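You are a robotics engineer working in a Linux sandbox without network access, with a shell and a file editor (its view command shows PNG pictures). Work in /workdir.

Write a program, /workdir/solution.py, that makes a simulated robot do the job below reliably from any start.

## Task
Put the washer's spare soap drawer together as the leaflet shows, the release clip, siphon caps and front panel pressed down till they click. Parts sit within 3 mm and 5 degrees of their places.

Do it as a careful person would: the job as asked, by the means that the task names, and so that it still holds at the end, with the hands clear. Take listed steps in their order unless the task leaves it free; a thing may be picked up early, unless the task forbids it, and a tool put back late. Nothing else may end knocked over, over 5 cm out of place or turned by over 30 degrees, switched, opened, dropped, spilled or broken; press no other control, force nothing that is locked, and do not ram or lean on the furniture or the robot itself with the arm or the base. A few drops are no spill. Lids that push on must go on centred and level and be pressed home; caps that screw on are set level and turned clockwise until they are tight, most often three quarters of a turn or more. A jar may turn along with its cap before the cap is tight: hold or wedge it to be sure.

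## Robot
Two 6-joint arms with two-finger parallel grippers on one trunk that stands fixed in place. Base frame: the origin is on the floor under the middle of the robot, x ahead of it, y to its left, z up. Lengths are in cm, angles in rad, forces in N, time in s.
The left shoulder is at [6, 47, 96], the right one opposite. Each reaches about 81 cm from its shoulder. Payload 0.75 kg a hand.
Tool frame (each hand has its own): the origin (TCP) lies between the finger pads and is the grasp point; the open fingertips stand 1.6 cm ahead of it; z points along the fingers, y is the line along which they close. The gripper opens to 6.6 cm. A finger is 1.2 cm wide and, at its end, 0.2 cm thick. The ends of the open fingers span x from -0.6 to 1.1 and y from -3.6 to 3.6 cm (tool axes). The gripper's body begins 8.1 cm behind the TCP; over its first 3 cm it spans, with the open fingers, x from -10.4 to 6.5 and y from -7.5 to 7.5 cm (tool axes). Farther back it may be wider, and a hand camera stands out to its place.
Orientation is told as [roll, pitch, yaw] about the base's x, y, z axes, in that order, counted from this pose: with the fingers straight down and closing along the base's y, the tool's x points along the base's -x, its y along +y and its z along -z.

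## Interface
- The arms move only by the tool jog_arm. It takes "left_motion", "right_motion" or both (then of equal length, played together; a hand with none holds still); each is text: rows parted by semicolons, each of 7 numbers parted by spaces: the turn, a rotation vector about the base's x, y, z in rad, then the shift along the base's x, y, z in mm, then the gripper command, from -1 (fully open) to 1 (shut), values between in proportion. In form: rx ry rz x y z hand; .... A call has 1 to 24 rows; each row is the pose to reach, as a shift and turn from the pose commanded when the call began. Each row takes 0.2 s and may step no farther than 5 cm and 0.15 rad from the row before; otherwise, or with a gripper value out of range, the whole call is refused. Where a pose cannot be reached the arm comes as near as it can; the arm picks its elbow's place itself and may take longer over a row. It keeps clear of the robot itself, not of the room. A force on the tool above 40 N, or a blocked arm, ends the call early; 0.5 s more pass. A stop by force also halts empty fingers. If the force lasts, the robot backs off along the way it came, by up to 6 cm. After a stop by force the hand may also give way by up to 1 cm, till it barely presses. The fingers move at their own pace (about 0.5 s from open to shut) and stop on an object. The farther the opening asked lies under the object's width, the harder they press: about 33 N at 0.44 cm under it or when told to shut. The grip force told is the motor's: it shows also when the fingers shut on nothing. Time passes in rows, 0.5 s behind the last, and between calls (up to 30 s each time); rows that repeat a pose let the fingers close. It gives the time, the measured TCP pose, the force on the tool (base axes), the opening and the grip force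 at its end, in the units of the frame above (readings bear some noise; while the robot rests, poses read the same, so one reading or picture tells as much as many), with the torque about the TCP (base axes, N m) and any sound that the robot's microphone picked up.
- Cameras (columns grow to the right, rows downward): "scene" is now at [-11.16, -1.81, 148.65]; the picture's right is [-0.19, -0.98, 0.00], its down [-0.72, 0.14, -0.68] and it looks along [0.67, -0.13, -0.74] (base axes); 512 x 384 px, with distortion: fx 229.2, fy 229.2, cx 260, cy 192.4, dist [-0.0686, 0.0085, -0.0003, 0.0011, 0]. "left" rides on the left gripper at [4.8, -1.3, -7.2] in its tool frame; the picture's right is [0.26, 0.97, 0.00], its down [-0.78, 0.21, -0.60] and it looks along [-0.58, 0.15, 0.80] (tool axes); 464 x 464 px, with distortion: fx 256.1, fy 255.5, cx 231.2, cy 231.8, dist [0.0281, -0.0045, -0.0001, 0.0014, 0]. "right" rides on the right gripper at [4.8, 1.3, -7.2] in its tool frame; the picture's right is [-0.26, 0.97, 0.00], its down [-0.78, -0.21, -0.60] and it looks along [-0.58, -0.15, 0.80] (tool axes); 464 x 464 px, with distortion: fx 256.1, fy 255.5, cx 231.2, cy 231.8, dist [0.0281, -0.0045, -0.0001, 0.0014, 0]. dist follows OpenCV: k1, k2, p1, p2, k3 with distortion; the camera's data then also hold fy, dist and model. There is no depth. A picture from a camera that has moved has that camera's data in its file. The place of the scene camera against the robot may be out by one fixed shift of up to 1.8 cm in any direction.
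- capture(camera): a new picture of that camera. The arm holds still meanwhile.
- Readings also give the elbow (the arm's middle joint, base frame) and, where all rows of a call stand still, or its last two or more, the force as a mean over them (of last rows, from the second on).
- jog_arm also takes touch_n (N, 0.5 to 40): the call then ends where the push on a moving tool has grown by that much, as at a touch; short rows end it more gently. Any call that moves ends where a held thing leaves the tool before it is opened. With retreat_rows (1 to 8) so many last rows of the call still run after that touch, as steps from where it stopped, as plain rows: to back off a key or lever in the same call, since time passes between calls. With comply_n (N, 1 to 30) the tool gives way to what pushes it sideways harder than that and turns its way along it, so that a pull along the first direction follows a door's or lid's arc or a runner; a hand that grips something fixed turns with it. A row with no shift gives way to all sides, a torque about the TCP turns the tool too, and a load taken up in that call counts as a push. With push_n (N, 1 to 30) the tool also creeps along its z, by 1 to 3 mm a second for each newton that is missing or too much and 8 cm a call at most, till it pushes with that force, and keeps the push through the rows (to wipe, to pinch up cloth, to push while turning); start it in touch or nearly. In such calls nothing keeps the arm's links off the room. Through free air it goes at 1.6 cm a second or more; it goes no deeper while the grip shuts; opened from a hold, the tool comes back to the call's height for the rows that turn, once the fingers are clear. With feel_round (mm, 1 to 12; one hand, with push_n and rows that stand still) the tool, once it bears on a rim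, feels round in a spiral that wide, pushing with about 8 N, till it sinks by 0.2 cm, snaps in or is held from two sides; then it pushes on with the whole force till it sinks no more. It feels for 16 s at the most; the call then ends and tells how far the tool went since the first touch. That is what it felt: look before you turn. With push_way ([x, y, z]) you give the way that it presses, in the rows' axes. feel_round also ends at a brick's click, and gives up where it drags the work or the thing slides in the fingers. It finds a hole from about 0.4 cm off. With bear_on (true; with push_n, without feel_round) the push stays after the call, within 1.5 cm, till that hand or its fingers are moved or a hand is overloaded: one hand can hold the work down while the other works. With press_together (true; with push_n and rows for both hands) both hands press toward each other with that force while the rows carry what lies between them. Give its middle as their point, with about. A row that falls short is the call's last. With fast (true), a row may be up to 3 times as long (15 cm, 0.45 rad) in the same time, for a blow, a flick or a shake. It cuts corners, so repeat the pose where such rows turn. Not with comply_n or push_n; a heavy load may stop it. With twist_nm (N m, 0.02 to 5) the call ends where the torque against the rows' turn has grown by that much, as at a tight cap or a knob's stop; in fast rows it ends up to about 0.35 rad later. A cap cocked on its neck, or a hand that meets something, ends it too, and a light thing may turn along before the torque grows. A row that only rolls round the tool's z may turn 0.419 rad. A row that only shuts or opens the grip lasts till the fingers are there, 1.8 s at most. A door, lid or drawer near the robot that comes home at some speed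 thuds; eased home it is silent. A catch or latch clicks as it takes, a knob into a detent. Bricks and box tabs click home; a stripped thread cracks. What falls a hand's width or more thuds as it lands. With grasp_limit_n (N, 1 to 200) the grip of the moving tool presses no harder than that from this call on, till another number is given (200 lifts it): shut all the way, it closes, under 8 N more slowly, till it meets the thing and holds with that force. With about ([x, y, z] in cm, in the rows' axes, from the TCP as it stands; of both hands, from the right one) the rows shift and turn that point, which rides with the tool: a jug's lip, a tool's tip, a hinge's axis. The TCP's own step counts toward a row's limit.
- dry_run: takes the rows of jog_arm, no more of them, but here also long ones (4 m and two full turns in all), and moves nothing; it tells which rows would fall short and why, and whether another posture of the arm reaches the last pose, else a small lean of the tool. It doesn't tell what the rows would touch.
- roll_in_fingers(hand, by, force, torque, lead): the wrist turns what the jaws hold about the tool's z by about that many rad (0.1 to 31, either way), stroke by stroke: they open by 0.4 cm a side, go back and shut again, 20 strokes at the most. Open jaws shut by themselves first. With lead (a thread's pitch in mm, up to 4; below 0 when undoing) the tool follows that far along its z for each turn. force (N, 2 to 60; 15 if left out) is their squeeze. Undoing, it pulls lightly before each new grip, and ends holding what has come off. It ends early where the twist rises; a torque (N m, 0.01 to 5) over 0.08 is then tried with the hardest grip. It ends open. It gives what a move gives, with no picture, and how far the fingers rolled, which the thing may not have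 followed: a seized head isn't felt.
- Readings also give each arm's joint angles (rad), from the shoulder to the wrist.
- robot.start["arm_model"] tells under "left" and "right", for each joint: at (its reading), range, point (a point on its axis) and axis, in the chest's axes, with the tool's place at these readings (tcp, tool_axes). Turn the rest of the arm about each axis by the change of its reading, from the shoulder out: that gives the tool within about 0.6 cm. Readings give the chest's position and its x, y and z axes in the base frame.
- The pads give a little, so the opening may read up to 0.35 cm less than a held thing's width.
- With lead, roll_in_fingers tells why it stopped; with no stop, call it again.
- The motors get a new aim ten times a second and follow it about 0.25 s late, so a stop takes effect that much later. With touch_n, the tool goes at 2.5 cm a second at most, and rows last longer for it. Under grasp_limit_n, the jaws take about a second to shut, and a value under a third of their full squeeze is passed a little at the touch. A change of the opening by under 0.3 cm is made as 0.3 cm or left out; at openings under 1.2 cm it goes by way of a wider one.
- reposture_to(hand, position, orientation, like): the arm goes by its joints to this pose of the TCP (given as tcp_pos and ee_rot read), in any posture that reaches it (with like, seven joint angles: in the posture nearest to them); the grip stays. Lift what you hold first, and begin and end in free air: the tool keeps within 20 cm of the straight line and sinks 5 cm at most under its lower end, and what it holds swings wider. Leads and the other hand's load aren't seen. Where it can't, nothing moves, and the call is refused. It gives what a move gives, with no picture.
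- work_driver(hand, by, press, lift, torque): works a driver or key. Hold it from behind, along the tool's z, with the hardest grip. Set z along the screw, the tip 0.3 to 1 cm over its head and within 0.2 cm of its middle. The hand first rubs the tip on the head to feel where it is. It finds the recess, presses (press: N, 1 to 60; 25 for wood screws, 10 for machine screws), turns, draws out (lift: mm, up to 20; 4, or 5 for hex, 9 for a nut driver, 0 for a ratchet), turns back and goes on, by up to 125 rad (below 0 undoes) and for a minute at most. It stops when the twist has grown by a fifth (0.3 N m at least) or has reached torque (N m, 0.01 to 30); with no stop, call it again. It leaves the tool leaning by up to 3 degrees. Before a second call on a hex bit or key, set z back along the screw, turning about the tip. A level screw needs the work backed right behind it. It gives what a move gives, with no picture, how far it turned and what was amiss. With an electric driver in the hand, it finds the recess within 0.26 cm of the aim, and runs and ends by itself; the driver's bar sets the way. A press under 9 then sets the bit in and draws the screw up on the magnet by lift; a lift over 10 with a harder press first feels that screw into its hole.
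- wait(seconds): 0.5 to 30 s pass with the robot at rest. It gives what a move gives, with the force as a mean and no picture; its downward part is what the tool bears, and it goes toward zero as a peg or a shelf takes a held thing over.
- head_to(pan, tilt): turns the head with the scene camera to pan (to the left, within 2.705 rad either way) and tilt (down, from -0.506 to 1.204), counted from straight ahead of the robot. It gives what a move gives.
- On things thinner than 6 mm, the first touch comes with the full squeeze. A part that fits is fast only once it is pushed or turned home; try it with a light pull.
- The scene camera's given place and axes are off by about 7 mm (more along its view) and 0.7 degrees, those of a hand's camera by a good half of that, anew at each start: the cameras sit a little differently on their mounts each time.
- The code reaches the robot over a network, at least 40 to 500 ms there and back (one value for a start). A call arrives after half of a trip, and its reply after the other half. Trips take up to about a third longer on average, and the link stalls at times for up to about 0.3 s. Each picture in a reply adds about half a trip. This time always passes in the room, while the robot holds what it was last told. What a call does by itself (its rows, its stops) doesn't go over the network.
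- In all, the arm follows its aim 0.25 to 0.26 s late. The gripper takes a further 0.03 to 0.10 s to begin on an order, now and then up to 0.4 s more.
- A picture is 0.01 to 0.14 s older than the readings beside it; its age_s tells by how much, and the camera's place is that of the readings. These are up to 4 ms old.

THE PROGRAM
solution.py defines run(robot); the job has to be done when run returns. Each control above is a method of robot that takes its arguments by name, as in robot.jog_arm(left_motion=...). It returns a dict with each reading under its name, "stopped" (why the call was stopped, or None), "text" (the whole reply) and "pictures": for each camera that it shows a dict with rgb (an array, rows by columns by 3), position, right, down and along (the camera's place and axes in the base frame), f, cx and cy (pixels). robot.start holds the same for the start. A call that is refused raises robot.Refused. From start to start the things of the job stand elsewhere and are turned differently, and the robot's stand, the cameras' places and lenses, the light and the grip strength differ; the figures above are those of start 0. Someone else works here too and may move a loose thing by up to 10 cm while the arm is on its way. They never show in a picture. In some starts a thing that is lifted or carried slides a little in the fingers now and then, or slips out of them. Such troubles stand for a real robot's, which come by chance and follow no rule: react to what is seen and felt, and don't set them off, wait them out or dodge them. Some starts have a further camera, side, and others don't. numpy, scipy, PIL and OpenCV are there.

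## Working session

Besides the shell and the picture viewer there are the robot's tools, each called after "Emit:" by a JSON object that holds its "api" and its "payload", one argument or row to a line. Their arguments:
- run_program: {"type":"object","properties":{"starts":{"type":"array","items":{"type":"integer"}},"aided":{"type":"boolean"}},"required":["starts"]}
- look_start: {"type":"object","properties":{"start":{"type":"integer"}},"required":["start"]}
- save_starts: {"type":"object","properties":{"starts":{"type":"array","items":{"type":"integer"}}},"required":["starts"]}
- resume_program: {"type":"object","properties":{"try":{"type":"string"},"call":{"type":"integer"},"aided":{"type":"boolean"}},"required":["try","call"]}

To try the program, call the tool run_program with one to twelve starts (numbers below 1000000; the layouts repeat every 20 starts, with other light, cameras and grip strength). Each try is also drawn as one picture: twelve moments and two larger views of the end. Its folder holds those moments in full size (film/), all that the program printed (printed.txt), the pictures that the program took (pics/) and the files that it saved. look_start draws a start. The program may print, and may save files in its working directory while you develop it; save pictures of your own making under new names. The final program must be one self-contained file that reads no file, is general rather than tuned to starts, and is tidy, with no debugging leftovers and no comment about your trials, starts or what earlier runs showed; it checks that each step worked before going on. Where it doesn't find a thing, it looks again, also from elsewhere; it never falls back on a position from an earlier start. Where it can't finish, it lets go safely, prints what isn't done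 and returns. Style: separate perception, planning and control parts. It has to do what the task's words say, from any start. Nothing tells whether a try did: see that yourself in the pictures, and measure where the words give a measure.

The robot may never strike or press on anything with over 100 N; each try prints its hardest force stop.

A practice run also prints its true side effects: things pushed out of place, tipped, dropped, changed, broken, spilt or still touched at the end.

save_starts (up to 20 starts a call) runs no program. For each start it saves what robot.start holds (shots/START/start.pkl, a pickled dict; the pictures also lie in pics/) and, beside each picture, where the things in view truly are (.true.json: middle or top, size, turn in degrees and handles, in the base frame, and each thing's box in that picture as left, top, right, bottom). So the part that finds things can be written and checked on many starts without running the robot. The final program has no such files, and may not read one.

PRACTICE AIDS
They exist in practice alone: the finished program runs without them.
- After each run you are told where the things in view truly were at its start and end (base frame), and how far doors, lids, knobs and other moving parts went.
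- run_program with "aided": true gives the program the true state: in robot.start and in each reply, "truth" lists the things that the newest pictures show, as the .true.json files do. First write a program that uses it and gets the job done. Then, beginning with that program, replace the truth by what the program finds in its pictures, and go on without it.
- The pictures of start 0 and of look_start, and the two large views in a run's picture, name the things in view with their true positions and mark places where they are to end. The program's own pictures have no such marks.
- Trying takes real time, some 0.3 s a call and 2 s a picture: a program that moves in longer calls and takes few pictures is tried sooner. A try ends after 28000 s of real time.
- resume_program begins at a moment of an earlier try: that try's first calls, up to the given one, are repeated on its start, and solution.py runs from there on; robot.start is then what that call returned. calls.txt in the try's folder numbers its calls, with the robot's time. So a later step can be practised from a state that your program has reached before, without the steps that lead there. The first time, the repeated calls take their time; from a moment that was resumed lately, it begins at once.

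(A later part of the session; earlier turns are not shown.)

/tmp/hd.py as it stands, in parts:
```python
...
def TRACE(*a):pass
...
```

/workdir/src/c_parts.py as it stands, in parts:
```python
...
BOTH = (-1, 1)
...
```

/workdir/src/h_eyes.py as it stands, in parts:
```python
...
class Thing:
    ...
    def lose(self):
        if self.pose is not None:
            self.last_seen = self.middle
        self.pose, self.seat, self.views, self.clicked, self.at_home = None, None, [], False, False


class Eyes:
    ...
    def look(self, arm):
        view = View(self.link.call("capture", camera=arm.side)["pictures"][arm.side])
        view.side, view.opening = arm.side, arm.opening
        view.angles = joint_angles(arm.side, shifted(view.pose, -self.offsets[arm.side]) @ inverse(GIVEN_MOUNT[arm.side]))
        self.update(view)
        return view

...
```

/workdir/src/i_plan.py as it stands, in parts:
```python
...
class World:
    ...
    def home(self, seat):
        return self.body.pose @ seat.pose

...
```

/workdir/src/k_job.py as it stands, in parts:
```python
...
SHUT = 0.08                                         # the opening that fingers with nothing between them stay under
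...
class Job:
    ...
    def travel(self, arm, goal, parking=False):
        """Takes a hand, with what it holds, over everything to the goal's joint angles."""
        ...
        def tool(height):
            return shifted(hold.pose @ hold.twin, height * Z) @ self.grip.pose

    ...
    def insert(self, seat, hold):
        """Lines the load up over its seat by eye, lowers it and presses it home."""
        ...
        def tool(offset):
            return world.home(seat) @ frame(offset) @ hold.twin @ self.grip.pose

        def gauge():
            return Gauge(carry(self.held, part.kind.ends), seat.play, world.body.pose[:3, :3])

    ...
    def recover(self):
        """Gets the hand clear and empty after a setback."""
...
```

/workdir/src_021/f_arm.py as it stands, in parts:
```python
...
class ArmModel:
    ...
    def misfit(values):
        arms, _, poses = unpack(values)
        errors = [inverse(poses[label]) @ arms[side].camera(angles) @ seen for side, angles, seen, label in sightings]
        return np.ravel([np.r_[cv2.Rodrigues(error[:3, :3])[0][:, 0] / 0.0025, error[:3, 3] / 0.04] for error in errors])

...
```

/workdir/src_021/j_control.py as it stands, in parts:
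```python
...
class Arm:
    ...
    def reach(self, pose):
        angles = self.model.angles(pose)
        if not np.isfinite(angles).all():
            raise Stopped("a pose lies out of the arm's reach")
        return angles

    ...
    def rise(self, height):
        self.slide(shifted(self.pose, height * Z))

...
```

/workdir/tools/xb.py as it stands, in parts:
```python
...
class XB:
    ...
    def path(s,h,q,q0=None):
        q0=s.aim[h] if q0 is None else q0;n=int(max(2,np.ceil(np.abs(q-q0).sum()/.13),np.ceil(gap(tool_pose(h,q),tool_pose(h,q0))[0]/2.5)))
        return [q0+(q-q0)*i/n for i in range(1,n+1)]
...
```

```bash
cd /workdir && cat src/i_plan.py
```

```text
# ======================================================================================
# Planning: what stands where, and the room that a hand needs
# ======================================================================================

PINCH = np.array([0.28, 0, 1.25])      # the point of the tool that is brought onto a pinch
TIP = np.array([0.28, 0, 1.75])        # the end of the shut fingers
PALM = np.concatenate([box_skin(box, 1.5) for box in (
    (-4.5, 4.0, -7.5, 7.5, -15, -8.1), (3.0, 6.5, -3.5, 3.5, -11, -6.8), (-10.4, -4.5, -3.2, 3.2, -14, -8.1),
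    (-3, 3, -3, 3, -23, -15))])
TRUNK_FRONT, TRUNK_TOP = 18.0, 84.0


@functools.lru_cache(maxsize=None)
def hand_points(opening):
    """Points on the outside of a hand, in the tool frame."""
    points = [PALM]
    for z in (1.75, 1.5, 1.25, 1.0, 0.7, 0.4, 0, -0.5, -1, -1.6, -2.3, -3, -3.8, -4.6, -5.5, -6.4, -7.3):
        x0, x1, y0, y1 = (np.interp(-z, -FINGER_SECTIONS[:, 0], column) for column in FINGER_SECTIONS[:, 1:].T)
        points.append([(x, side * (y + opening / 2), z)
                       for x in np.linspace(x0, x1, 4) for y in (y0, y1) for side in BOTH])
    return np.concatenate(points)


HAND_CORNERS = hand_points(2.0)[ConvexHull(hand_points(2.0)).vertices]


def clearance_among(solids, points, most):
    for shape, pose in solids:
        most = min(most, shape.clearance(carry(inverse(pose), points), max(most, 0)))
    return most


class World:
    def __init__(self):
        self.table = 74.0
        self.body = Thing("drawer body", BODY)
        self.parts = [Thing("siphon cap" if seat.kind is CAP else seat.name, seat.kind) for seat in SEATS]
        self.things = [self.body] + self.parts
        self.ground = None
        self.body_in_doubt = True

    @property
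    def loose(self):
        return [part for part in self.parts if part.pose is not None and not part.seat]

    @property
    def drawer(self):
        """The body and the parts that are in it."""
        return [self.body] + [part for part in self.parts if part.seat]

    @property
    def assembled(self):
        """The body and the parts that have been seen at home in it."""
        return [self.body] + [part for part in self.parts if part.at_home]

    @property
    def riders(self):
        return [(part.kind.shape.thinned(0.3), part.seat.pose) for part in self.assembled[1:]]

    def occupant(self, seat):
        return next((part for part in self.parts if part.seat is seat), None)

    def home(self, seat):
        return self.body.pose @ seat.pose

    def solids(self, without=()):
        return [(thing.kind.shape, thing.pose) for thing in self.things
                if thing.pose is not None and thing not in without]

    def without(self, things):
        other = copy.copy(self)
        other.things = [thing for thing in self.things if thing not in things]
        return other

    def move(self, thing, pose):
        """Takes a new pose of a thing; with the body goes all that sits in it."""
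        move = pose @ inverse(thing.pose)
        for moved in self.drawer if thing is self.body else [thing]:
            moved.pose = move @ moved.pose

    def doubt(self, thing):
        """Marks a thing as one that has to be found anew."""
        if thing is self.body:
            self.body_in_doubt = True
        else:
            thing.lose()

    def clearance(self, points, without=(), most=2.5):
        """How near points come to the things, to what else stands about, to the trunk and to
        the leaning leaflet. Until the table is mapped, all that is near it counts as taken."""
        x, _, z = points.T
        leaflet = self.ground.leaflet if self.ground else 64
        least = min(most, np.min(0.9 * (leaflet - x) + 0.33 * (z - self.table)),
                    np.min(np.maximum(x - TRUNK_FRONT, z - TRUNK_TOP)))
        if not self.ground:
            return min(least, self.headroom(points) - 9)
        points = points[z < self.table + 15]
        if not len(points):
            return least
        return clearance_among(self.solids(without), points, min(least, self.ground.clearance(points)))

    def clearance_without(self, thing):
        return lambda points, most: self.clearance(points, [thing], most)

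    def headroom(self, points):
        return points[:, 2].min() - self.table

    def lift_needed(self, points, without, least):
        """How far points must rise, from `least` on, to be clear of everything."""
        return next((lift for lift in np.arange(least, 9, 0.5) if self.clearance(points + lift * Z, without) > 1.4), 9)

    def room(self, points, without=()):
        """How much bare table there is round each point (x, y)."""
        distances = [footprint_distance(*solid, points) for solid in self.solids(without)]
        return np.min(distances + [self.ground.room(points)], axis=0)


def excess(value):
    return np.maximum(value, 0)


def strain(angles):
    """How awkward postures are; infinite where they come too near a joint's end."""
    _, shoulder, elbow, forearm, pitch, roll = np.moveaxis(angles, -1, 0)
    possible = ((-1.0 < shoulder) & (shoulder < 1.19) & (0.45 < elbow) & (elbow < 2.6) & (np.abs(forearm) < 2.5)
                & (0.25 < pitch) & (pitch < 2.05) & (np.abs(roll) < 2.9))
    cost = (4 * excess(0.95 - elbow) ** 2 + 20 * excess(shoulder - 1.0) ** 2 + 300 * excess(shoulder - 1.12) ** 2
            + 0.15 * forearm ** 2 + 4 * excess(0.6 - pitch) ** 2 + excess(np.abs(roll) - 2.4) ** 2)
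    return np.where(possible, cost, np.inf)


def tilt(poses):
    """How far the fingers lean from straight down."""
    return np.arccos(np.clip(-poses[..., 2, 2], -1, 1))


def arched_path(world, model, start, goal, points, without=()):
    """Joint angles from start to goal, lifted at the shoulder so that the points that ride
    on the tool pass over everything. None if they cannot."""
    swing = np.abs(goal - start) @ (25, 25, 20, 10, 11, 7)
    line = np.linspace(start, goal, int(swing) + 3)
    up = np.array([0, -1, 0, 0, 0, 0])

    def lift_needed(angles):
        for lift in np.arange(0, 0.6, 0.025):
            there = carry(model.tool(angles + lift * up), points)
            if world.headroom(there) > 1.2 and world.clearance(there, without, 1.9) > 1.8:
                return lift
        return np.inf

    lifts = np.array([lift_needed(angles) for angles in line])
    if np.isinf(lifts).any():
        return None
    lifts = np.minimum(np.maximum.accumulate(lifts), np.maximum.accumulate(lifts[::-1])[::-1])
    places = np.arange(len(lifts))
    lifts = np.max(lifts - 0.015 * excess(np.abs(places[:, None] - places) - 2), axis=1)
    return np.concatenate([[start], line + lifts[:, None] * up, [goal]])


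# ======================================================================================
# Planning: where to look from
# ======================================================================================

def viewpoints(model, target, distance, elevations, sight):
    """Postures, with their strain, in which the hand's camera has the target along `sight`."""
    turns = np.arange(0, 2 * np.pi, np.pi / 8)
    eulers = [(azimuth, QUARTER + elevation, roll) for azimuth in turns for elevation in elevations for roll in turns]
    cameras = np.tile(np.eye(4), (len(eulers), 1, 1))
    cameras[:, :3, :3] = Rotation.from_euler("ZYZ", eulers).as_matrix()
    cameras[:, :3, 3] = target - distance * cameras[:, :3, :3] @ unit(sight)
    tools = cameras @ inverse(model.mount)
    angles = model.angles(tools)
    cost = strain(angles) + excess(tilt(tools) - 0.9) * 3
    return angles[np.isfinite(cost)], cost[np.isfinite(cost)]


def choose_viewpoint(world, model, points, target, distance, near, unlike, sight, elevations=(0.9, 1.15, 1.4), without=()):
    """A posture that is free for the points that ride on the tool, has a clear sight of the
    target, is not far from the posture `near`, and looks otherwise than the camera poses
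    `unlike`. None if there is none."""
    angles, cost = viewpoints(model, target, distance, elevations, sight)
    cameras = np.array([model.camera(posture) for posture in angles]).reshape(-1, 4, 4)
    cost = cost + 0.25 * np.abs(angles - near) @ (1, 1, 1, 1, 1, 0.7)
    for other in unlike:
        cost += 2 * np.exp(-np.sum((cameras[:, :3, 2] - other[:3, 2]) ** 2, axis=1) / 0.25)
        cost += 2 * np.exp(-np.sum((cameras[:, :3, :3] - other[:3, :3]) ** 2, axis=(1, 2)) / 1.5)
    for index in np.argsort(cost):
        hand = carry(model.tool(angles[index]), points)
        line = np.linspace(target, cameras[index, :3, 3], 30)[3:]
        if world.headroom(hand) > 2 and world.clearance(hand) > 2 and (
                world.ground is None or world.clearance(line, without) > 0.8):
            return angles[index]
    return None


def least_seen(world, views, near=None):
    """The spot of the table that the views have shown least, of those not far from `near`."""
    ground = world.ground
    spots = ground.grid[::4, ::4]
    wanted = (ground.room(spots) > 1).astype(float)
    reach = 28 if near is None else 8
    near = world.body.middle if near is None else near
    wanted *= np.exp(-0.5 * (np.linalg.norm((spots - near)[..., :2], axis=2) / reach) ** 2)
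    for view in views:
        shown = from_above(view, view.labels, spots + 2 * Z, cv2.INTER_NEAREST)[1]
        wanted *= 1 - 0.5 * shown * (np.linalg.norm(spots - view.pose[:3, 3], axis=2) < 34)
    return spots[peaks(cv2.GaussianBlur(wanted, (0, 0), 2), 0, 1)[0]] + 2 * Z


# ======================================================================================
# Planning: grasps, and chains of them by way of the table
# ======================================================================================

HOVER = 3.5          # how far above a grasp the hand stops to look
REGRASP = 2.0        # the cost of setting a part down and taking it anew


class Grasp:
    """The tool's pose in a part's frame, with the opening for letting go."""

    def __init__(self, pose, width, cost=0.0):
        self.pose, self.width, self.cost = pose, width, cost
        self.loose = round(max(width + 0.7, 1.3), 2)


@functools.lru_cache(maxsize=None)
def grasps_of(kind):
    grasps = []
    for point, axis, width, cost in kind.pinches:
        for side, angle in itertools.product(BOTH[:1] if len(kind.twins) > 1 else BOTH, np.radians(range(0, 360, 10))):
            along = turn(axis * angle)[:3, :3] @ (X if axis[2] else -Z)
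            axes = np.array([np.cross(side * axis, along), side * axis, along]).T
            grasp = Grasp(frame(point - axes @ PINCH, axes), width, cost)
            if kind.shape.clearance(carry(grasp.pose, hand_points(grasp.loose)), 1) > 0.08:
                grasps.append(grasp)
    return grasps


class Hold:
    """One hand holding a part that stands at a pose: how wide it may open there, and how far
    above that pose it must let go."""

    def __init__(self, side, grasp, pose, twin):
        self.side, self.grasp, self.pose, self.twin = side, grasp, pose, twin
        self.tool = pose @ twin @ grasp.pose
        self.opening, self.drop = grasp.loose, 0.0

    @property
    def hand(self):
        return carry(self.tool, hand_points(self.opening))


def in_reach(model, tools, lift):
    """Whether the arm can take these poses, and those that far above them."""
    return np.isfinite(strain(model.angles(tools)) + strain(model.angles(shifted(tools, lift * Z))))


def room_on_table(world, thing, hold):
    """Completes a hold on a part that stands free; returns the cost of what is in its way."""
    best = np.inf
    for play in (2.4, 1.5, 1.0):
        opening = round(min(WIDEST, max(1.3, hold.grasp.width + play)), 2)
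        hand = carry(hold.tool, hand_points(opening))
        own = min(thing.kind.shape.clearance(carry(inverse(hold.pose @ hold.twin), hand + lift * Z), 1) for lift in (0, 0.7, 1.5))
        free = min(world.clearance(hand + lift * Z, [thing], 1.5) for lift in (0, 1.5))
        if free > 0.3 and own > 0.07 and world.headroom(hand) > 0.2 and world.headroom(hand[:len(PALM)]) > 0.8:
            cost = (1.5 - free) ** 2 + 0.4 * (2.4 - play) ** 2
            if cost < best:
                best, hold.opening = cost, opening
        if best < 0.3:
            break
    return best


def room_at_seat(clearance, table, hold, seat, margin=0.15):
    """Completes a hold on a part in its seat; returns the cost of letting go early."""
    hand = carry(hold.tool, np.concatenate([hand_points(hold.grasp.loose), hand_points(hold.grasp.width)[len(PALM):]]))
    for hold.drop in np.arange(0, max(0.1, min(seat.guided - 1.5, 2.0)), 0.25):
        if all(clearance(hand + (hold.drop + lift) * Z, 1) > margin for lift in (0, 0.6, 1.5)):
            palm = clearance(hand[:len(PALM)] + hold.drop * Z, 1.5)
            if palm > 4 * margin and hand[:, 2].min() + hold.drop > table + 0.8:
                return 0.7 * hold.drop + (1.5 - palm) + (1.0 if hold.drop and seat.kind.clicks else 0)
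    return np.inf


def seat_effort(model, seat, tools, own_costs, home):
    """How ill these poses of the tool suit an arm for putting a part in at `home`."""
    telling = home[..., :3, :3] @ seat.kind.telling
    blind = np.sum(tools[..., :3, 1] * telling, axis=-1) * model.mount[1, 3] < 0
    pressing = 0.08 * seat.kind.clicks * np.eye(6)[1]
    cost = 2.2 * tilt(tools) ** 2 + own_costs + 0.7 * blind + 1.5 * strain(model.angles(tools) + pressing)
    return np.where(np.isfinite(strain(model.angles(shifted(tools, (seat.guided + 2.5) * Z)))), cost, np.inf)


def parking_places(world, thing, rests, keep_out=None):
    """Poses on bare table at which a part may be set down, and their costs."""
    spots = np.array(list(itertools.product(np.arange(26, 62, 2.5), np.arange(-35, 40, 2.5))))
    poses, costs = [], []
    for rest in rests:
        round_foot = thing.kind.stands_round(rest)
        for yaw in np.radians(range(0, 1 if round_foot else 360, 15)):
            laid = turn(Z * yaw) @ rest
            foot = spots[:, None] + carry(laid, box_skin(thing.kind.shape.span, 3.0))[:, :2]
            room = world.room(foot, [thing]).min(axis=1)
            if keep_out is not None:
                room = np.minimum(room, keep_out(foot).min(axis=1))
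            cost = 0.08 * excess(5 - room) ** 2 + 0.012 * np.linalg.norm(spots - thing.middle[:2], axis=1)
            left = room > 1.5
            for _ in range(30 if round_foot else 10):
                if left.any():
                    best = np.flatnonzero(left)[np.argmin(cost[left])]
                    left &= np.linalg.norm(spots - spots[best], axis=1) > (3 if round_foot else 6)
                    poses.append(shifted(laid, (*spots[best], world.table)))
                    costs.append(cost[best])
    return poses, costs


class Transfer:
    """Finds the cheapest chain of holds that takes a part to a seat or, without one, to bare
    table outside keep_out. grip: the side and the grasp with which the part is held already.
    shunned: sides and grasps that have failed. Holds are checked against the things only
    when a chain uses them."""

    def __init__(self, world, models, thing, seat=None, keep_out=None, grip=None, shunned=()):
        self.world, self.models, self.thing, self.seat = world, models, thing, seat
        kind = thing.kind
        self.grasps = [grip[1]] if grip else grasps_of(kind)
        lying = [rest for rest in kind.rests[1:] if rest[2, 2] > thing.pose[2, 2] - 0.3]
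        parks, costs = parking_places(world, thing, kind.rests[:1] + lying, keep_out)
        self.poses = [thing.pose] + ([world.home(seat)] if seat else []) + parks
        self.place_cost = np.r_[np.zeros(len(self.poses) - len(parks)), costs]
        self.goals = [1] if seat else list(range(1, len(self.poses)))
        table = [self._list_holds(node, shunned) for node in range(len(self.poses))]
        self.checked = {}
        if grip:
            table[0], self.checked[0] = [(0, SIDES.index(grip[0]), 0, 0, 0)], None
        table = np.concatenate(table)
        self.node, self.side, self.twin, self.grasp = table[:, :4].T.astype(int)
        self.cost, self.carrier = table[:, 4], self.side * len(self.grasps) + self.grasp

    def _list_holds(self, node, shunned):
        """Rows of node, side, twin, grasp and cost: the holds at one pose that an arm reaches."""
        kind, at_seat = self.thing.kind, node == 1 and self.seat is not None
        offsets = np.array([grasp.pose for grasp in self.grasps])
        tools = self.poses[node] @ kind.twins[:, None] @ offsets
        slant = np.abs(tools[..., 2, 1])
        lowest = (tools[..., 2, :3] @ HAND_CORNERS.T).min(axis=-1) + tools[..., 2, 3] - self.world.table
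        twin, grasp = np.nonzero((tilt(tools) < 1.15) & (lowest > 0.15) & (slant < 0.15 + (slant.min() if node == 0 else 0)))
        tools, own = tools[twin, grasp], np.array([grasp.cost for grasp in self.grasps])[grasp]
        rows = []
        for number, side in enumerate(SIDES):
            model = self.models[side]
            if at_seat:
                cost = seat_effort(model, self.seat, tools, own, self.poses[node])
            else:
                cost = np.where(in_reach(model, tools, HOVER), strain(model.angles(tools)), np.inf) + 0.8 * tilt(tools) ** 2 + 0.4 * own
            if node == 0:
                cost += [1.5 * shunned.count((side, self.grasps[index])) for index in grasp]
            rows.append(np.c_[0 * twin + node, 0 * twin + number, twin, grasp, cost][np.isfinite(cost)])
        return np.concatenate(rows)

    def _check(self, entry):
        world, node = self.world, self.node[entry]
        hold = Hold(SIDES[self.side[entry]], self.grasps[self.grasp[entry]], self.poses[node], self.thing.kind.twins[self.twin[entry]])
        if node == 1 and self.seat:
            self.cost[entry] += room_at_seat(world.clearance_without(self.thing), world.table, hold, self.seat)
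        else:
            self.cost[entry] += room_on_table(world, self.thing, hold)
        self.checked[entry] = hold

    def _cheapest(self):
        """The entries of the cheapest chain as far as is known, and its cost."""
        to_go = np.full(len(self.poses), np.inf)
        to_go[self.goals] = self.place_cost[self.goals]
        layers = []
        for _ in range(4):
            placing = self.cost + to_go[self.node]
            carrying = np.full(2 * len(self.grasps), np.inf)
            np.minimum.at(carrying, self.carrier, placing)
            taking = self.cost + carrying[self.carrier]
            layers.append((placing, taking))
            to_go = np.full(len(self.poses), np.inf)
            np.minimum.at(to_go, self.node, taking + REGRASP + self.place_cost[self.node])
            to_go[:2] = np.inf
        totals = [np.min(taking[self.node == 0], initial=np.inf) for _, taking in layers]
        chain, node = [], 0
        for placing, taking in layers[np.argmin(totals)::-1] if np.isfinite(min(totals)) else []:
            chain.append(np.argmin(np.where(self.node == node, taking, np.inf)))
            chain.append(np.argmin(np.where(self.carrier == self.carrier[chain[-1]], placing, np.inf)))
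            node = self.node[chain[-1]]
        return chain, min(totals)

    def plan(self):
        """The holds, by turns for taking and for placing, and their whole cost."""
        for _ in range(1500):
            chain, cost = self._cheapest()
            unchecked = [entry for entry in chain if entry not in self.checked]
            if not unchecked:
                return [self.checked[entry] for entry in chain], cost
            for entry in unchecked:
                self._check(entry)
        return [], np.inf


def room_wanted(world, models, part):
    """For a part that is hemmed in: where the hand would be if what hinders it were away."""
    neighbours = [other for other in world.loose if other is not part]
    for away in (neighbours, neighbours + world.drawer):
        holds, _ = Transfer(world.without(away), models, part).plan()
        if holds:
            return holds[0].hand
    drag = plan_drag(world.without(neighbours), models, part)
    return drag.hold.hand if drag else None


def choose_press(world, models, part):
    """The side and the tool's pose for pressing a part down with the shut fingers, where it
    stands highest. None if no hand gets there."""
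    turns = np.arange(0, 2 * np.pi, np.pi / 8)
    eulers = [(azimuth, np.pi - lean, roll) for azimuth in turns for lean in np.arange(0, 1.1, 0.15) for roll in turns]
    axes = np.array([frame(axes=matrix) for matrix in Rotation.from_euler("ZYZ", eulers).as_matrix()]) @ frame(-TIP)
    options = []
    for rank, point in enumerate(carry(part.pose, part.kind.presses)):
        tools = shifted(axes, point)
        for side, model in models.items():
            cost = 3 * tilt(tools) ** 2 + strain(model.angles(tools)) + 0.3 * rank - 5 * point[2]
            options += [(cost[index], side, tools[index]) for index in np.flatnonzero(in_reach(model, tools, HOVER))]
    for _, side, tool in sorted(options, key=lambda option: option[0]):
        hand = carry(tool, hand_points(0))
        if world.clearance(hand + 0.5 * Z, most=1) > 0.1 and world.clearance(hand[:len(PALM)]) > 1:
            return side, tool
    return None


# ======================================================================================
# Planning: sliding things over the table to where the hands reach them
# ======================================================================================

OUT_OF_REACH = 30.0


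@functools.lru_cache(maxsize=None)
def seat_options(seat):
    """The tool's poses, in the body's frame, that leave the hand room at a seat, and their costs."""
    solids = [(BODY.shape, frame())] + [(earlier.kind.shape, earlier.pose) for earlier in SEATS[:SEATS.index(seat)]]
    holds = [Hold(None, grasp, seat.pose, twin) for twin in seat.kind.twins[::1 + len(seat.kind.twins) // 16]
             for grasp in grasps_of(seat.kind)]
    holds = [hold for hold in holds if tilt(hold.tool) < 1.15 and abs(hold.tool[2, 1]) < 0.15]
    costs = np.array([hold.grasp.cost + room_at_seat(functools.partial(clearance_among, solids), 0, hold, seat) for hold in holds])
    return np.array([hold.tool for hold in holds])[np.isfinite(costs)], costs[np.isfinite(costs)]


def stance_cost(models, poses, seats):
    """For each pose of the body, the cost of the best holds at these seats."""
    total = 0
    for seat in seats:
        tools, costs = seat_options(seat)
        each = [seat_effort(model, seat, poses[:, None] @ tools, costs, poses[:, None]) for model in models.values()]
        total = total + np.minimum(np.min(each, axis=(0, 2)), OUT_OF_REACH)
    return total


class Slide:
    """A move of a thing over the table: its poses on the way, the things that are in its way
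    and the hold on it."""

    def __init__(self, world, thing, goal):
        self.world, self.thing, self.hold = world, thing, None
        self.poses = [between(thing.pose, goal, share) for share in np.linspace(0, 1, 7)]
        self.blockers = [other for other in [world.body] + world.loose if other is not thing and self._blocks(other)]

    def distance(self, points):
        return np.min([footprint_distance(self.thing.kind.shape, pose, points) for pose in self.poses], axis=0)

    def _blocks(self, other):
        outline = carry(other.pose, other.kind.skin)[:, :2]
        return self.distance(outline).min() < min(1.8, footprint_distance(self.thing.kind.shape, self.poses[0], outline).min() - 0.1)

    def is_possible(self):
        """Whether it keeps to bare table, and only loose parts are in its way."""
        outlines = [carry(pose, self.thing.kind.skin) for pose in self.poses]
        if self.thing is self.world.body:
            outlines.append(carry(self.poses[-1] @ SEATS[-1].pose, PANEL.skin))
        rooms = [self.world.ground.room(outline).min() for outline in outlines]
        return min(rooms) > min(1.5, rooms[0] - 0.1) and self.world.body not in self.blockers

    def choose_hold(self, models, grasps):
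        """Finds the best hold for the whole way; returns its cost."""
        world, thing = self.world, self.thing
        moving = self.blockers + (world.drawer if thing is world.body else [thing])
        tools = np.array(self.poses)[:, None] @ np.array([grasp.pose for grasp in grasps])
        options = []
        for side, model in models.items():
            cost = np.where(in_reach(model, tools, HOVER), strain(model.angles(tools)), np.inf).max(axis=0) + 0.8 * tilt(tools[0]) ** 2
            options += [(cost[index] + 0.4 * grasps[index].cost, side, index) for index in np.flatnonzero(np.isfinite(cost))]
        for cost, side, index in sorted(options)[:60]:
            self.hold = Hold(side, grasps[index], self.poses[0], frame())
            if np.isfinite(room_on_table(world, thing, self.hold)):
                hands = np.concatenate([carry(tool, hand_points(self.hold.opening)) for tool in tools[2::2, index]])
                if world.clearance(hands, moving) > 0.6:
                    return cost
        return np.inf


def plan_slide(world, models, keep_free=None):
    """The slide of the body that pays best for the seats still to be filled, or None.
    keep_free: points that it has to get clear of."""
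    start, seats = world.body.pose, [seat for seat in SEATS if not world.occupant(seat)]
    best, best_cost = None, stance_cost(models, start[None], seats)[0] + (keep_free is not None) * OUT_OF_REACH / 2
    if best_cost < 3 + len(seats):
        return None
    yaws, xs, ys = np.meshgrid(np.radians(range(-72, 73, 12)), *[np.arange(-12, 13, 1.5)] * 2, indexing="ij")
    poses = np.array([turn(Z * (heading(start[:3, 0]) + yaw), (*(start[:2, 3] + (x, y)), world.table))
                      for yaw, x, y in zip(yaws.flat, xs.flat, ys.flat)])
    costs = np.reshape([stance_cost(models, some, seats) for some in np.split(poses, len(yaws))], yaws.shape)
    near_miss = ndimage.maximum_filter(costs, footprint=[[(0, 1, 0), (1, 1, 1), (0, 1, 0)]])
    distances, angles = np.hypot(xs, ys), np.abs(yaws)
    costs += 0.15 * (near_miss - costs) + 2 + 0.15 * distances + angles + 2.0 * ((distances > 4.6) | (angles > 0.45))
    costs = costs.ravel()
    for index in np.argsort(costs):
        if costs[index] >= best_cost:
            break
        if keep_free is not None and BODY.shape.clearance(carry(inverse(poses[index]), keep_free), 2) < 1.5:
            continue
        slide = Slide(world, world.body, poses[index])
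        cost = costs[index] + (REGRASP + 0.5) * len(slide.blockers)
        if cost < best_cost and slide.is_possible():
            cost += 0.5 * slide.choose_hold(models, grasps_of(BODY))
            if cost < best_cost:
                best, best_cost = slide, cost
    return best


def rough_grasps(world, part):
    """Level pinches across a part from all round, however its faces lie. They do for dragging it."""
    shape, grasps = part.kind.shape, []
    length = max(np.diag(np.ptp(shape.span, axis=1)), key=lambda axis: np.linalg.norm(part.pose[:2, :3] @ axis))
    points = [shape.middle + share * length for share in (-0.3, -0.15, 0, 0.15, 0.3)] + [pinch[0] for pinch in part.kind.pinches]
    eulers = list(itertools.product(np.radians(range(0, 360, 12)), np.pi - np.radians((0, 25, 40, 50, 60)), (0, np.pi)))
    for axes, point in itertools.product(Rotation.from_euler("ZYZ", eulers).as_matrix(), points):
        tool = frame(carry(part.pose, point) + 0.15 * Z - axes @ PINCH, axes)
        if world.headroom(carry(tool, HAND_CORNERS)) > 0.25:
            grasp = inverse(part.pose) @ tool
            if shape.clearance(carry(grasp, hand_points(WIDEST)), 1) > 0.3:
                askew = 1 - np.abs(grasp[:3, 1]).max()
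                grasps.append(Grasp(grasp, WIDEST - 2.4, 0.5 * np.linalg.norm(point - shape.middle) + 6 * askew))
    return grasps


def plan_drag(world, models, part):
    """A slide that brings a part which no proper grasp gets at towards the robot's middle, or None."""
    grasps, inwards = rough_grasps(world, part), heading((35, 0, 0) - part.middle)
    slides = [Slide(world, part, shifted(part.pose, carry(turn(Z * (inwards + bend)), length * X)))
              for length in (7, 4) for bend in (0, 0.5, -0.5, 1, -1)]
    for slide in sorted(slides, key=lambda slide: len(slide.blockers)) if grasps else []:
        if slide.is_possible() and np.isfinite(slide.choose_hold(models, grasps)):
            return slide
    return None
```

```bash
cd /workdir && cat src/j_control.py src/h_eyes.py
```

```text
# ======================================================================================
# Control: one arm with soft, sticky joints
# ======================================================================================

SAG = np.array([0, 22, 6, 0, 1, 0]) * 1e-3           # where joints come to rest beyond their aim,
DRAG = np.array([2, 15, 6, 4, 3, 3]) * 1e-3          # and how far they trail it
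STIFFNESS = np.array([150, 280, 260, 40, 115, 20])   # N m per rad
JOINT_ENDS = np.array([3.04, 1.21, 3.09, 3.04, 2.19, 3.04])
BACK_OFF = np.array([12, -45, -25, 30, 40, 25]) * 1e-3


class Stopped(Exception):
    """A move ended early, or was refused."""


class Link:
    """The robot, its latest reply, and the clicks it has heard."""

    def __init__(self, robot):
        self.robot, self.reply, self.clicks = robot, robot.start, 0

    def call(self, name, **arguments):
        try:
            reply = getattr(self.robot, name)(**arguments)
        except self.robot.Refused as refusal:
            raise Stopped(str(refusal)) from None
        self.clicks += any(sound in str(reply.get("heard")) for sound in ("snap", "click"))
        if "left_tcp_pos" in reply:
            self.reply = reply
        return reply


class Gauge:
    """Judges a pose of the tool by how far points that ride on it miss their places.
    play: the miss that is allowed along each of the axes."""

    def __init__(self, points, play, axes=np.eye(3)):
        self.points, self.scale = np.reshape(points, (-1, 3)), axes / play

    def misfit(self, pose, goal):
        return np.linalg.norm(carry(pose - goal, self.points) @ self.scale, axis=1).max()


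class Arm:
    def __init__(self, link, side, model):
        self.link, self.side, self.model = link, side, model
        self.aim = self.angles
        self.adrift = True                  # whether the aim is only roughly known
        self.ways = np.ones(6)              # the way each joint last moved
        self.asked_opening = WIDEST

    @property
    def angles(self):
        return joint_angles(self.side, read_pose(self.side, self.link.reply))

    @property
    def pose(self):
        return self.model.tool(self.angles)

    @property
    def opening(self):
        return self.link.reply[self.side + "_width"]

    @property
    def force(self):
        return np.array(self.link.reply[self.side + "_ft_force"])

    def reach(self, pose):
        angles = self.model.angles(pose)
        if not np.isfinite(angles).all():
            raise Stopped("a pose lies out of the arm's reach")
        return angles

    def play(self, aims):
        """Sends joint aims, one for each row or more where the step is long."""
        grip = np.clip(1 - 2 * self.asked_opening / WIDEST, -1, 1)
        steps = [self.aim]
        for aim in aims:
            length, angle = gap(tool_pose(self.side, steps[-1]), tool_pose(self.side, aim))
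            steps += list(np.linspace(steps[-1], aim, 2 + int(max(length / 4, angle / 0.135)))[1:])
        for first in range(1, len(steps), 24):
            origin = tool_pose(self.side, self.aim)
            poses = [tool_pose(self.side, aim) for aim in steps[first:first + 24]]
            rows = [(*turn_of(pose @ inverse(origin)), *(10 * (pose - origin)[:3, 3]), grip) for pose in poses]
            motion = "; ".join(" ".join(f"{value:.5f}" for value in row) for row in rows)
            reply = self.link.call("jog_arm", **{self.side + "_motion": motion})
            self.aim = steps[first + len(rows) - 1]
            self.adrift |= "out of reach" in reply["text"]
            if reply["stopped"]:
                self.aim, self.adrift = self.angles, True
                raise Stopped(reply["stopped"])

    def follow(self, path, pace=2.5):
        """Goes along joint angles at up to `pace` cm a row, easing in and out, with the aim
        set off so that sag and friction cancel."""
        path = np.array(path)
        poses = [tool_pose(self.side, angles) for angles in path]
        lengths = [np.hypot(*(np.array(gap(a, b)) * (1, 20))) + 1e-6 for a, b in zip(poses, poses[1:])]
        marks = np.r_[0, np.cumsum(lengths)]
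        speeds = np.minimum(1, np.arange(1, int(marks[-1] / pace) + 3) / 3)
        speeds = np.r_[np.minimum(speeds, speeds[::-1]), 0.1]
        places = np.cumsum(speeds) / speeds.sum() * marks[-1]
        rows = np.column_stack([np.interp(places, marks, joint) for joint in path.T])
        aims, turned_at = [], path[0]
        for angles in rows:
            moved = angles - turned_at
            self.ways = np.where(np.abs(moved) > 0.003, np.sign(moved), self.ways)
            turned_at = np.where(moved * self.ways > 0, angles, turned_at)
            aims.append(angles - SAG + DRAG * self.ways)
        self.play(aims)

    def slide(self, pose, pace=1.2):
        """Goes in a straight line, as far as the arm reaches."""
        start = self.pose
        path = self.model.angles(np.array([between(start, pose, share) for share in np.linspace(0, 1, 9)]))
        path = list(itertools.takewhile(lambda angles: np.all(np.abs(angles - path[0]) < 1.5), path))
        self.follow(path + path[-1:], pace)

    def anchor(self, angles):
        """Makes the aim known again, by a move to angles that are close by."""
        aim = angles - SAG
        pose = tool_pose(self.side, aim)
        orientation = Rotation.from_matrix(pose[:3, :3] @ FINGERS_DOWN).as_euler("xyz")
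        like = np.insert(aim * mirror(self.side), 2, 0)
        with contextlib.suppress(Stopped):
            self.link.call("reposture_to", hand=self.side, position=pose[:3, 3].tolist(),
                           orientation=orientation.tolist(), like=like.tolist())
            self.aim, self.adrift = aim, False

    def settle(self, pose, gauge):
        """Brings the tool to a pose, as closely as the gauge asks. Small steps stick, so each
        try backs all joints off and eases them in again."""
        goal = self.reach(pose)
        moves = jacobian(self.model.frames(goal), carry(pose, gauge.points.mean(axis=0)))[3:5]
        signs = np.array([(a, 1, b, c, d, 1) for a, b, c, d in itertools.product(BOTH, repeat=4) if b > 0 or a > 0])
        back_off = min(signs * BACK_OFF, key=lambda off: np.linalg.norm(moves @ (off * (1, 0.35, 1, 1, 1, 1))) + 10 * off[2])
        self.ways = -np.sign(back_off)
        aim = goal - SAG + DRAG * self.ways * (1, 1, 0.3, 0.7, 0.5, 0.5)
        for attempt in range(14):
            self.play([aim + share * back_off for share in (0.6, 1, 1, 0.5, 0.2, 0.07, 0, 0)])
            if gauge.misfit(self.pose, pose) < 1 + 0.1 * max(0, attempt - 5):
                break
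            aim = aim - (self.angles - goal) * max(0.2, 1 / (attempt + 1.4))
        TRACE("   settle", attempt + 1, round(gauge.misfit(self.pose, pose), 1))

    def shift(self, by):
        """Moves the aim by a short way, keeping what it is set off by."""
        step = self.reach(shifted(self.pose, by)) - self.angles
        self.play([self.aim + 0.6 * step, self.aim + step])

    def lower(self, pose, point):
        """Sinks straight to a pose in short steps, steering a point that rides on the tool.
        Ends early where the tool is held up. Returns the miss."""
        target, lag = carry(pose, point), 0.0
        for _ in range(30):
            miss = carry(self.pose, point) - target
            if miss[2] < 0.08 or lag > 0.55:
                break
            step = np.clip(miss[2], 0.12, 0.5)
            aside = 0.4 * miss[:2] * (np.linalg.norm(miss[:2]) > 0.06)
            self.shift((*-aside, -step))
            lag = max(0, lag + step - miss[2] + (carry(self.pose, point) - target)[2])
            TRACE("   ", carry(self.pose, point) - target, round(lag, 2), self.force)
        return miss

    def rise(self, height):
        self.slide(shifted(self.pose, height * Z))

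    def press(self, point, forces):
        """Presses straight down at a point that rides on the tool, with each force in turn till
        something clicks, and eases off. The joints are aimed past where they stand by as much
        as they give under that force. Returns whether a click was heard."""
        frames = self.model.frames(self.angles)
        give = -jacobian(frames, carry(frames[-1], point))[5] / 100 / STIFFNESS
        rest, clicks = self.angles - SAG + DRAG * (0, 1, 0, 0, 0, 0), self.link.clicks
        with contextlib.suppress(Stopped):
            for force in forces:
                aim = np.minimum(rest + force * give, JOINT_ENDS)
                self.play([(self.aim + aim) / 2, aim, aim])
                TRACE("  press", force, carry(self.pose, point) - carry(frames[-1] @ self.model.wrist, point), self.force, aim[1].round(3))
                if self.link.clicks > clicks:
                    break
        self.relax()
        return self.link.clicks > clicks

    def relax(self):
        """Aims at where the arm stands, so that it bears on nothing."""
        aim = self.angles - SAG + DRAG * (0, 0.3, 0, 0, 0, 0)
        self.play([(self.aim + aim) / 2, aim])

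    def set_opening(self, opening):
        self.asked_opening = opening
        self.play([self.aim])


# ======================================================================================
# Perception: what stands where, kept up to date from the hands' cameras
# ======================================================================================

class Thing:
    """A part of the kit: its pose (None while it is not found), where it was last seen,
    the views that show it at that pose, its seat once it is in it, and whether it has been
    heard to click and seen at home there."""

    def __init__(self, name, kind):
        self.name, self.kind = name, kind
        self.pose = self.last_seen = self.seat = None
        self.views, self.clicked, self.at_home = [], False, False

    @property
    def middle(self):
        return carry(self.pose, self.kind.shape.middle)

    def lose(self):
        if self.pose is not None:
            self.last_seen = self.middle
        self.pose, self.seat, self.views, self.clicked, self.at_home = None, None, [], False, False


class Eyes:
    def __init__(self, link, arms, world):
        self.link, self.arms, self.world = link, arms, world
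        start = link.robot.start
        self.offsets = {side: start["pictures"][side]["position"] - (read_pose(side, start) @ GIVEN_MOUNT[side])[:3, 3]
                        for side in SIDES}
        self.palettes, self.sightings, self.body_moves = {}, [], 0

    def look(self, arm):
        view = View(self.link.call("capture", camera=arm.side)["pictures"][arm.side])
        view.side, view.opening = arm.side, arm.opening
        view.angles = joint_angles(arm.side, shifted(view.pose, -self.offsets[arm.side]) @ inverse(GIVEN_MOUNT[arm.side]))
        self.update(view)
        return view

    def update(self, view):
        """Brings a view in line with what is known of its camera."""
        model = self.arms[view.side].model
        view.pose, view.tool = model.camera(view.angles), model.tool(view.angles)
        view.blocked = finger_mask(view, model.mount, view.opening)
        if view.side in self.palettes:
            view.labels = classify(view, self.palettes[view.side])

    def level(self, pose):
        return turn(Z * heading(pose[:3, 0]), (*pose[:2, 3], self.world.table))

    def sight_body(self, view):
        world, known = self.world, self.world.body.pose
        guesses = body_guesses(view, world.table) + ([] if known is None else [known])
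        return fit_body(view, guesses, world.riders, world.solids(world.assembled))

    def note_body(self, view):
        """Seeks the empty body anywhere in a view, and notes the sighting for the calibration."""
        body, fit = self.world.body, self.sight_body(view)
        if fit.share > 0.6 and fit.count > 250:
            self.body_moves += body.pose is not None and gap(body.pose, fit.pose)[0] > 4
            self.sightings.append((view.side, view.angles, inverse(view.pose) @ fit.pose, self.body_moves))
            body.pose = self.level(fit.pose)

    def find_body(self, view):
        """Seeks the body, with what sits in it, anywhere in a view."""
        before, fit = self.world.body.pose, self.sight_body(view)
        if fit.count > 150:
            self.world.move(self.world.body, self.level(fit.pose))
            if not self.track_body(view, 250):
                self.world.move(self.world.body, before)

    def calibrate(self, views):
        """Learns the cameras' mounts, the arms' errors, the table's height and the colours."""
        for arm in self.arms.values():
            mount = find_mount([view for view in views if view.side == arm.side][:5], GIVEN_MOUNT[arm.side])
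            arm.model = ArmModel(arm.side, mount)
        models, self.world.table, places = calibrate(self.models, self.sightings, self.world.table)
        self.world.body.pose, self.world.body_in_doubt = places[self.body_moves], False
        for side, arm in self.arms.items():
            arm.model = models[side]
            own = [view for view in views if view.side == side]
            for view in own:
                self.update(view)
            self.palettes[side] = measure_palette(own, self.world.body.pose)
            for view in own:
                self.update(view)

    @property
    def models(self):
        return {side: arm.model for side, arm in self.arms.items()}

    def find_parts(self, views, remap=False):
        """Seeks the missing parts: the coloured ones first, as the pale ones are harder to tell."""
        world, volume = self.world, None
        missing = [part for part in world.parts if part.pose is None]
        for part in sorted(missing, key=lambda part: (part.kind.colour == "pale", part.kind is CAP)):
            known = [thing for thing in world.things if thing.pose is not None]
            if volume is None or part.kind.colour == "pale":
                volume = colour_volume(views, world.table, known)
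                if remap:
                    world.ground = Ground(volume, world.table, known)
            fit = find_part(part.kind, views, volume, world.ground, world.solids())
            if fit:
                part.pose, part.views = fit.pose, best_views(views, part.kind, fit.pose, world.solids(), 4)
                world.ground.explain(part.kind.shape, part.pose)

    def refit(self, part, view, pose):
        """The merit and the fit of a part that should stand on the table about at a pose."""
        others = self.world.solids([part])
        fits = [fit_on_table([view], part.kind, pose, others, reaches) for reaches in ((4, 2, 2), (14, 8, 4, 2))]
        return max(((merit([view], part.kind, fit, others), fit) for fit in fits), key=lambda entry: entry[0])

    def confirm(self, part, view):
        """Whether a close view shows a loose part about where it was; refines its pose."""
        sureness, fit = self.refit(part, view, part.pose)
        TRACE("  confirm", round(fit.share, 2), round(sureness, 2), fit.shown, carry(fit.pose - part.pose, part.kind.shape.middle))
        if sureness < SURE or part.kind.gap(fit.pose, part.pose)[0] > 1.2:
            return False
        earlier = part.views[-3:] if part.kind.gap(fit.pose, part.pose)[0] < 0.3 else []
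        if earlier:
            fit = fit_look_alikes(earlier + [view], part.kind, fit.pose, self.world.solids([part]), 0.05)
        part.pose, part.views = fit.pose, earlier + [view]
        return True

    def track_body(self, view, least=80):
        """Refines the body's pose from a view, or casts doubt on it; a view with fewer than
        `least` of its edge points in sight changes nothing. Returns whether the pose is trusted."""
        world, leeway = self.world, np.array([0.004, 0.004, 0.04, 0.5, 0.5, 0.08])
        fits = [fit_shape([view], BODY.shape, self.level(world.body.pose), leeway, None, world.solids(world.assembled),
                          reaches, world.riders) for reaches in ((4, 2, 2), (14, 8, 4, 2, 2))]
        fit = max(fits, key=lambda fit: fit.count)
        before = world.body.pose
        if fit.shown >= least:
            world.body_in_doubt = fit.weakest_share() < (0.3 if gap(fit.pose, world.body.pose)[0] < 0.25 else 0.4)
            if not world.body_in_doubt:
                world.move(world.body, fit.pose)
                own = fit_shape([view], BODY.shape, fit.pose, [0.002, 0.002, 0.001, 0.02, 0.02, 0.02], None, world.solids([world.body]), (2, 2))
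                world.move(world.body, own.pose)
        TRACE("  body", round(fit.weakest_share(), 2), fit.shown, (fit.pose - before)[:3, 3], (world.body.pose - fit.pose)[:3, 3])
        view.body = world.body.pose
        return not world.body_in_doubt

    def review(self, view, spare=None):
        """Gives up the poses of things that a view ought to show well, and does not."""
        world = self.world
        for thing in [world.body] + world.loose:
            shown = len(seen_edges(view, thing.kind.shape, thing.pose, world.solids([thing]))[0])
            if thing is spare or shown < 0.25 * len(thing.kind.shape.points) or np.linalg.norm(thing.middle - view.pose[:3, 3]) > 26:
                continue
            if thing is world.body:
                self.track_body(view)
            elif self.refit(thing, view, thing.pose)[0] < 0.7 * SURE:
                TRACE("review lost", thing.name)
                thing.lose()

    def track_held(self, part, view, held):
        """The pose in the tool's frame of a part that was last held at `held`, or None.
        It may have slid down between the pads."""
        others, pinch = self.world.solids([part]), view.tool @ frame(PINCH)
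        down = unit(view.tool[2, :3] * (-1, 0, -1))

        def fit_from(way):
            return fit_shape([view], part.kind.shape, view.tool @ shifted(held, way * down),
                             [0.02, 0.02, 0.02, 0.05, 0.04, 0.05], pinch, others, (3, 2, 2))

        stayed = fit_from(0)
        slid = max(map(fit_from, np.arange(-0.45, 1.6, 0.15)), key=lambda fit: fit.support(down))
        fit = slid if slid.support(down) > 1.15 * stayed.support(down) + 1 else stayed
        TRACE("  held" if fit is stayed else "  SLID", round(fit.share, 2), round(stayed.support(down)), round(slid.support(down)), carry(fit.pose - view.tool @ held, carry(inverse(held), PINCH)), turn_of(inverse(view.tool @ held) @ fit.pose) * 57.3)
        return inverse(view.tool) @ fit.pose if fit.share > 0.25 else None

    def seating(self, part, views):
        """A part's pose in the frame of its seat, or None if it is not seen there."""
        home, body = self.world.home(part.seat), self.world.body.pose
        for view in views:
            view.pose, view.body = body @ inverse(view.body) @ view.pose, body
        leeway = [0.03, 0.03, 0.03, 0.12, 0.12, 0.2]
        fits = [fit_shape(views, part.kind.shape, shifted(home, lift * Z), leeway, others=self.world.solids([part]),
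                          reaches=(4, 3, 2)) for lift in np.arange(0, part.seat.guided + 0.3, 0.3)]
        fit = max(fits, key=lambda fit: fit.support() * (1.1 if fit is fits[0] else 1))
        TRACE("  fits", np.array([((fit.pose - home)[2, 3], fit.share, fit.support()) for fit in (fits[0], fit)]).ravel())
        return inverse(home) @ fit.pose if fit.share > 0.28 else None
```

```bash
cd /workdir && cat > /tmp/e1.py <<'EOF'
import sys
sys.path.insert(0,'/workdir/tools'); from ed import sub
sub('k','''        self.travel(arm, arm.reach(tool((seat.guided + 2.5) * Z)))
        look()
''','''        def height():
            return (part.pose - world.home(seat))[2, 3]

        self.travel(arm, arm.reach(tool((seat.guided + 2.5) * Z)))
        look()
''')
sub('k','''                if gauge().misfit(arm.pose, tool(mouth)) < 1.4:
''','''                if gauge().misfit(arm.pose, tool(mouth)) < 1.4 or height() < seat.guided - 0.1:
''')
sub('k','''            height = (part.pose - world.home(seat))[2, 3]
            if height < hold.drop + 0.5:
                break
            TRACE("  blocked")
            arm.rise(seat.guided + 1 - height)
''','''            if height() < max(seat.entered, hold.drop + 0.5):
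                break
            TRACE("  blocked")
            arm.rise(seat.guided + 1 - height())
''')
sub('k','''    def recover(self):
        """Gets the hand clear and empty after a setback."""
        arm, part = self.arm, self.load
        if part and arm.opening < max(self.grip.width - 0.5, SHUT):
            part.pose, self.load = arm.pose @ self.held, None
            part.lose()
''','''    def recover(self, seat=None):
        """Gets the hand clear and empty after a setback. A part that has left the fingers
        above its seat is looked for there first."""
        arm, part = self.arm, self.load
        if part and arm.opening < max(self.grip.width - 0.5, SHUT):
            part.pose, self.load = arm.pose @ self.held, None
            if seat and seat.kind is part.kind and np.linalg.norm((part.pose - self.world.home(seat))[:2, 3]) < 1.5:
                part.seat, part.pose = seat, self.world.home(seat)
            else:
                part.lose()
''')
sub('k','''                    self.recover()
                    shaken = False''','''                    self.recover(seat)
                    shaken = False''')
sub('c','''    pinches = [((0, 0, 4.85), Y, 1.4, 0), ((0, 0, 4.85), X, 3.2, 0.2), ((0, 0.3, 4.85), X, 3.2, 1.5), ((0, -0.3, 4.85), X, 3.2, 1.5)]
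''','''    pinches = [((0, 0, 4.3), Y, 1.4, 0), ((0, 0, 4.85), Y, 1.4, 0.6), ((0, 0, 4.85), X, 3.2, 0.8)]
    pinches += [((0, side * 0.3, 4.85), X, 3.2, 1.8) for side in BOTH]
''')
sub('c','''    pinches = [((0, 0, 1.4), X, 2.4, 0), ((0, 0, 1.4), Y, 3.2, 0.2), ((0, 0, 1.9), X, 2.4, 0.7), ((0, 0, 1.9), Y, 3.2, 0.9),
               ((0, 0, 1.1), Z, 2.2, 0.5), ((0, 0, 0.8), X, 2.4, 2.0), ((0, 0, 0.8), Y, 3.2, 2.0)]
''','''    pinches = [((0, 0, z), axis, width, cost + extra) for z, cost in ((0.9, 0), (1.4, 0.4), (1.9, 1.2))
               for axis, width, extra in ((X, 2.4, 0), (Y, 3.2, 0.2))] + [((0, 0, 1.1), Z, 2.2, 0.7)]
''')
sub('c','''    pinches = [((0, y, 3.1), X, 4.3, 0.1 * abs(y)) for y in (0, 2 - half, half - 2)]
''','''    pinches = [((0, y, z), X, 4.3, cost + 0.1 * abs(y)) for y in (0, 2 - half, half - 2) for z, cost in ((2.6, 0), (3.1, 0.4))]
''')
sub('c','''    pinches = [((0, 0, 3.9), X, 1.8, 0), ((0, 0, 3.1), X, 1.8, 0.3), ((0, 0, 0.9), X, 1.8, 2.0)]
''','''    pinches = [((0, 0, 3.5), X, 1.8, 0), ((0, 0, 3.1), X, 1.8, 0.1), ((0, 0, 3.9), X, 1.8, 0.3), ((0, 0, 0.9), X, 1.8, 2.0)]
''')
sub('c','''    pinches = [((x, -0.19, 6.2), Y, 1.4, 0.15 * abs(x)) for x in (0, -3, 3)]
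''','''    pinches = [((x, -0.19, z), Y, 1.4, cost + 0.15 * abs(x)) for x in (0, -3, 3) for z, cost in ((5.6, 0), (6.2, 0.4))]
''')
EOF
python3 /tmp/e1.py && sh tools/mk.sh && cat tools/plansim.py && cat tools/mk.sh
```

```text
exec(open('/workdir/tools/sv.py').read())
class G:
    leaflet=66
    def __init__(s,y):s.y=y
    def room(s,p):return np.minimum.reduce([p[...,0]-21,s.leaflet-p[...,0],p[...,1]-s.y+28,s.y+26-p[...,1]])
    def clearance(s,p):return np.hypot(np.maximum(s.y+26-p[:,1],0),np.maximum(p[:,2]-78.8,0)).min()
def true_world(n):
    w=true_things(n)
    D=[t for f in sorted(glob.glob(f'/workdir/shots/{n}/pics/*.true.json')) for t in json.load(open(f))['things']]
    y=min(t['centre'][1] for t in D if 'box' in t['name'] or 'tin' in t['name'])
    w.ground=G(y-3.5-26);w.ground.leaflet=max(66,w.body.pose[0,3]+13);return w
def desc(ch):return '['+' '.join(f'{h.side[0]}{np.degrees(tilt(h.tool)):.0f}' for h in ch)+(f' w{ch[-1].grasp.width:.1f} d{ch[-1].drop}' if ch else '')+']'
def simulate(w,M,brief=False):
    s='';ok=True
    def park(b,ko):
        ch,c=Transfer(w,M,b,keep_out=ko).plan()
        if ch:b.pose=ch[-1].pose
        return f' aside {b.name[:4]}'+desc(ch),bool(ch)
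    def doslide(sl):
        if sl.blockers:return park(sl.blockers[0],sl.distance)
        d=(sl.poses[-1]-sl.poses[0])[:2,3];t=f' SLIDE {sl.thing.name[:4]} {d} {np.degrees(turn_of(sl.poses[-1]@inverse(sl.poses[0]))[2]):.0f} {desc([sl.hold])}'
        w.move(sl.thing,sl.poses[-1]);return t,True
    for seat in SEATS:
        for it in range(12):
            sl=plan_slide(w,M)
            if sl:t,ok=doslide(sl)
            else:
                part,ch,c=min([(p,*Transfer(w,M,p,seat).plan()) for p in w.loose if p.kind is seat.kind],key=lambda p:p[2])
                if ch:
                    if not brief:s+=f' {seat.name[:4]} {c:.1f}{desc(ch)};'
                    part.pose=w.home(seat);part.seat=seat;break
                hand=room_wanted(w,M,part);t,ok=f' NOHOLD {part.name} {part.middle} {part.pose[2,2]:.0f} body {w.body.middle}',False
                o=[] if hand is None else [o for o in w.loose if o is not part and o.kind.shape.clearance(carry(inverse(o.pose),hand),2)<1]
                if o:t,ok=park(o[0],lambda p:np.linalg.norm(p-part.middle[:2],axis=-1)-9)
                else:
                    sl=(plan_slide(w,M,hand) if hand is not None and w.clearance(hand,[part])<1 else None) or plan_drag(w,M,part)
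                    if sl:t,ok=doslide(sl)
                t=' ROOM'+t
            s+=t
            if not ok:return s+' FAIL'
        else:return s+' LOOP FAIL'
    return s
def teleport(w,rng,lay=False):
    for k in range(500):
        if k%50==0:t=w.things[rng.integers(8)] if not lay else w.parts[rng.integers(7)]
        a=rng.uniform(0,6.3);d=rng.uniform(3,10);m=t.middle
        P=turn(Z*rng.uniform(-.4,.4),m+(d*np.cos(a),d*np.sin(a),0))@frame(-m)@t.pose
        if lay:P=shifted(turn(Z*rng.uniform(0,6.3))@t.kind.rests[rng.integers(1,len(t.kind.rests))],(*carry(P,t.kind.shape.middle)[:2],74))
        if w.room(carry(P,t.kind.skin)[:,:2],[t]).min()>1 and min(np.linalg.norm(carry(P,t.kind.shape.middle)-SHOULDER[h]) for h in SIDES)<77:
            w.move(t,P);return f'{t.name[:8]}->{t.middle[:2]} up{P[2,:3].round()}'
if __name__=='__main__':
    M={h:ArmModel(h,GIVEN_MOUNT[h]) for h in SIDES}
    for n in map(int,sys.argv[1:]):
        t=time.time();w=true_world(n%20);note=teleport(w,np.random.default_rng(n),n>=1000) if n>=20 else ''
        s=simulate(w,M,n>=20);print(n,note,s,f'{time.time()-t:.0f}s',flush=True)
cd /workdir; cat src/*.py "$@" tools/rec.py > solution.py; python3 -c "import ast;ast.parse(open('solution.py').read())"
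```

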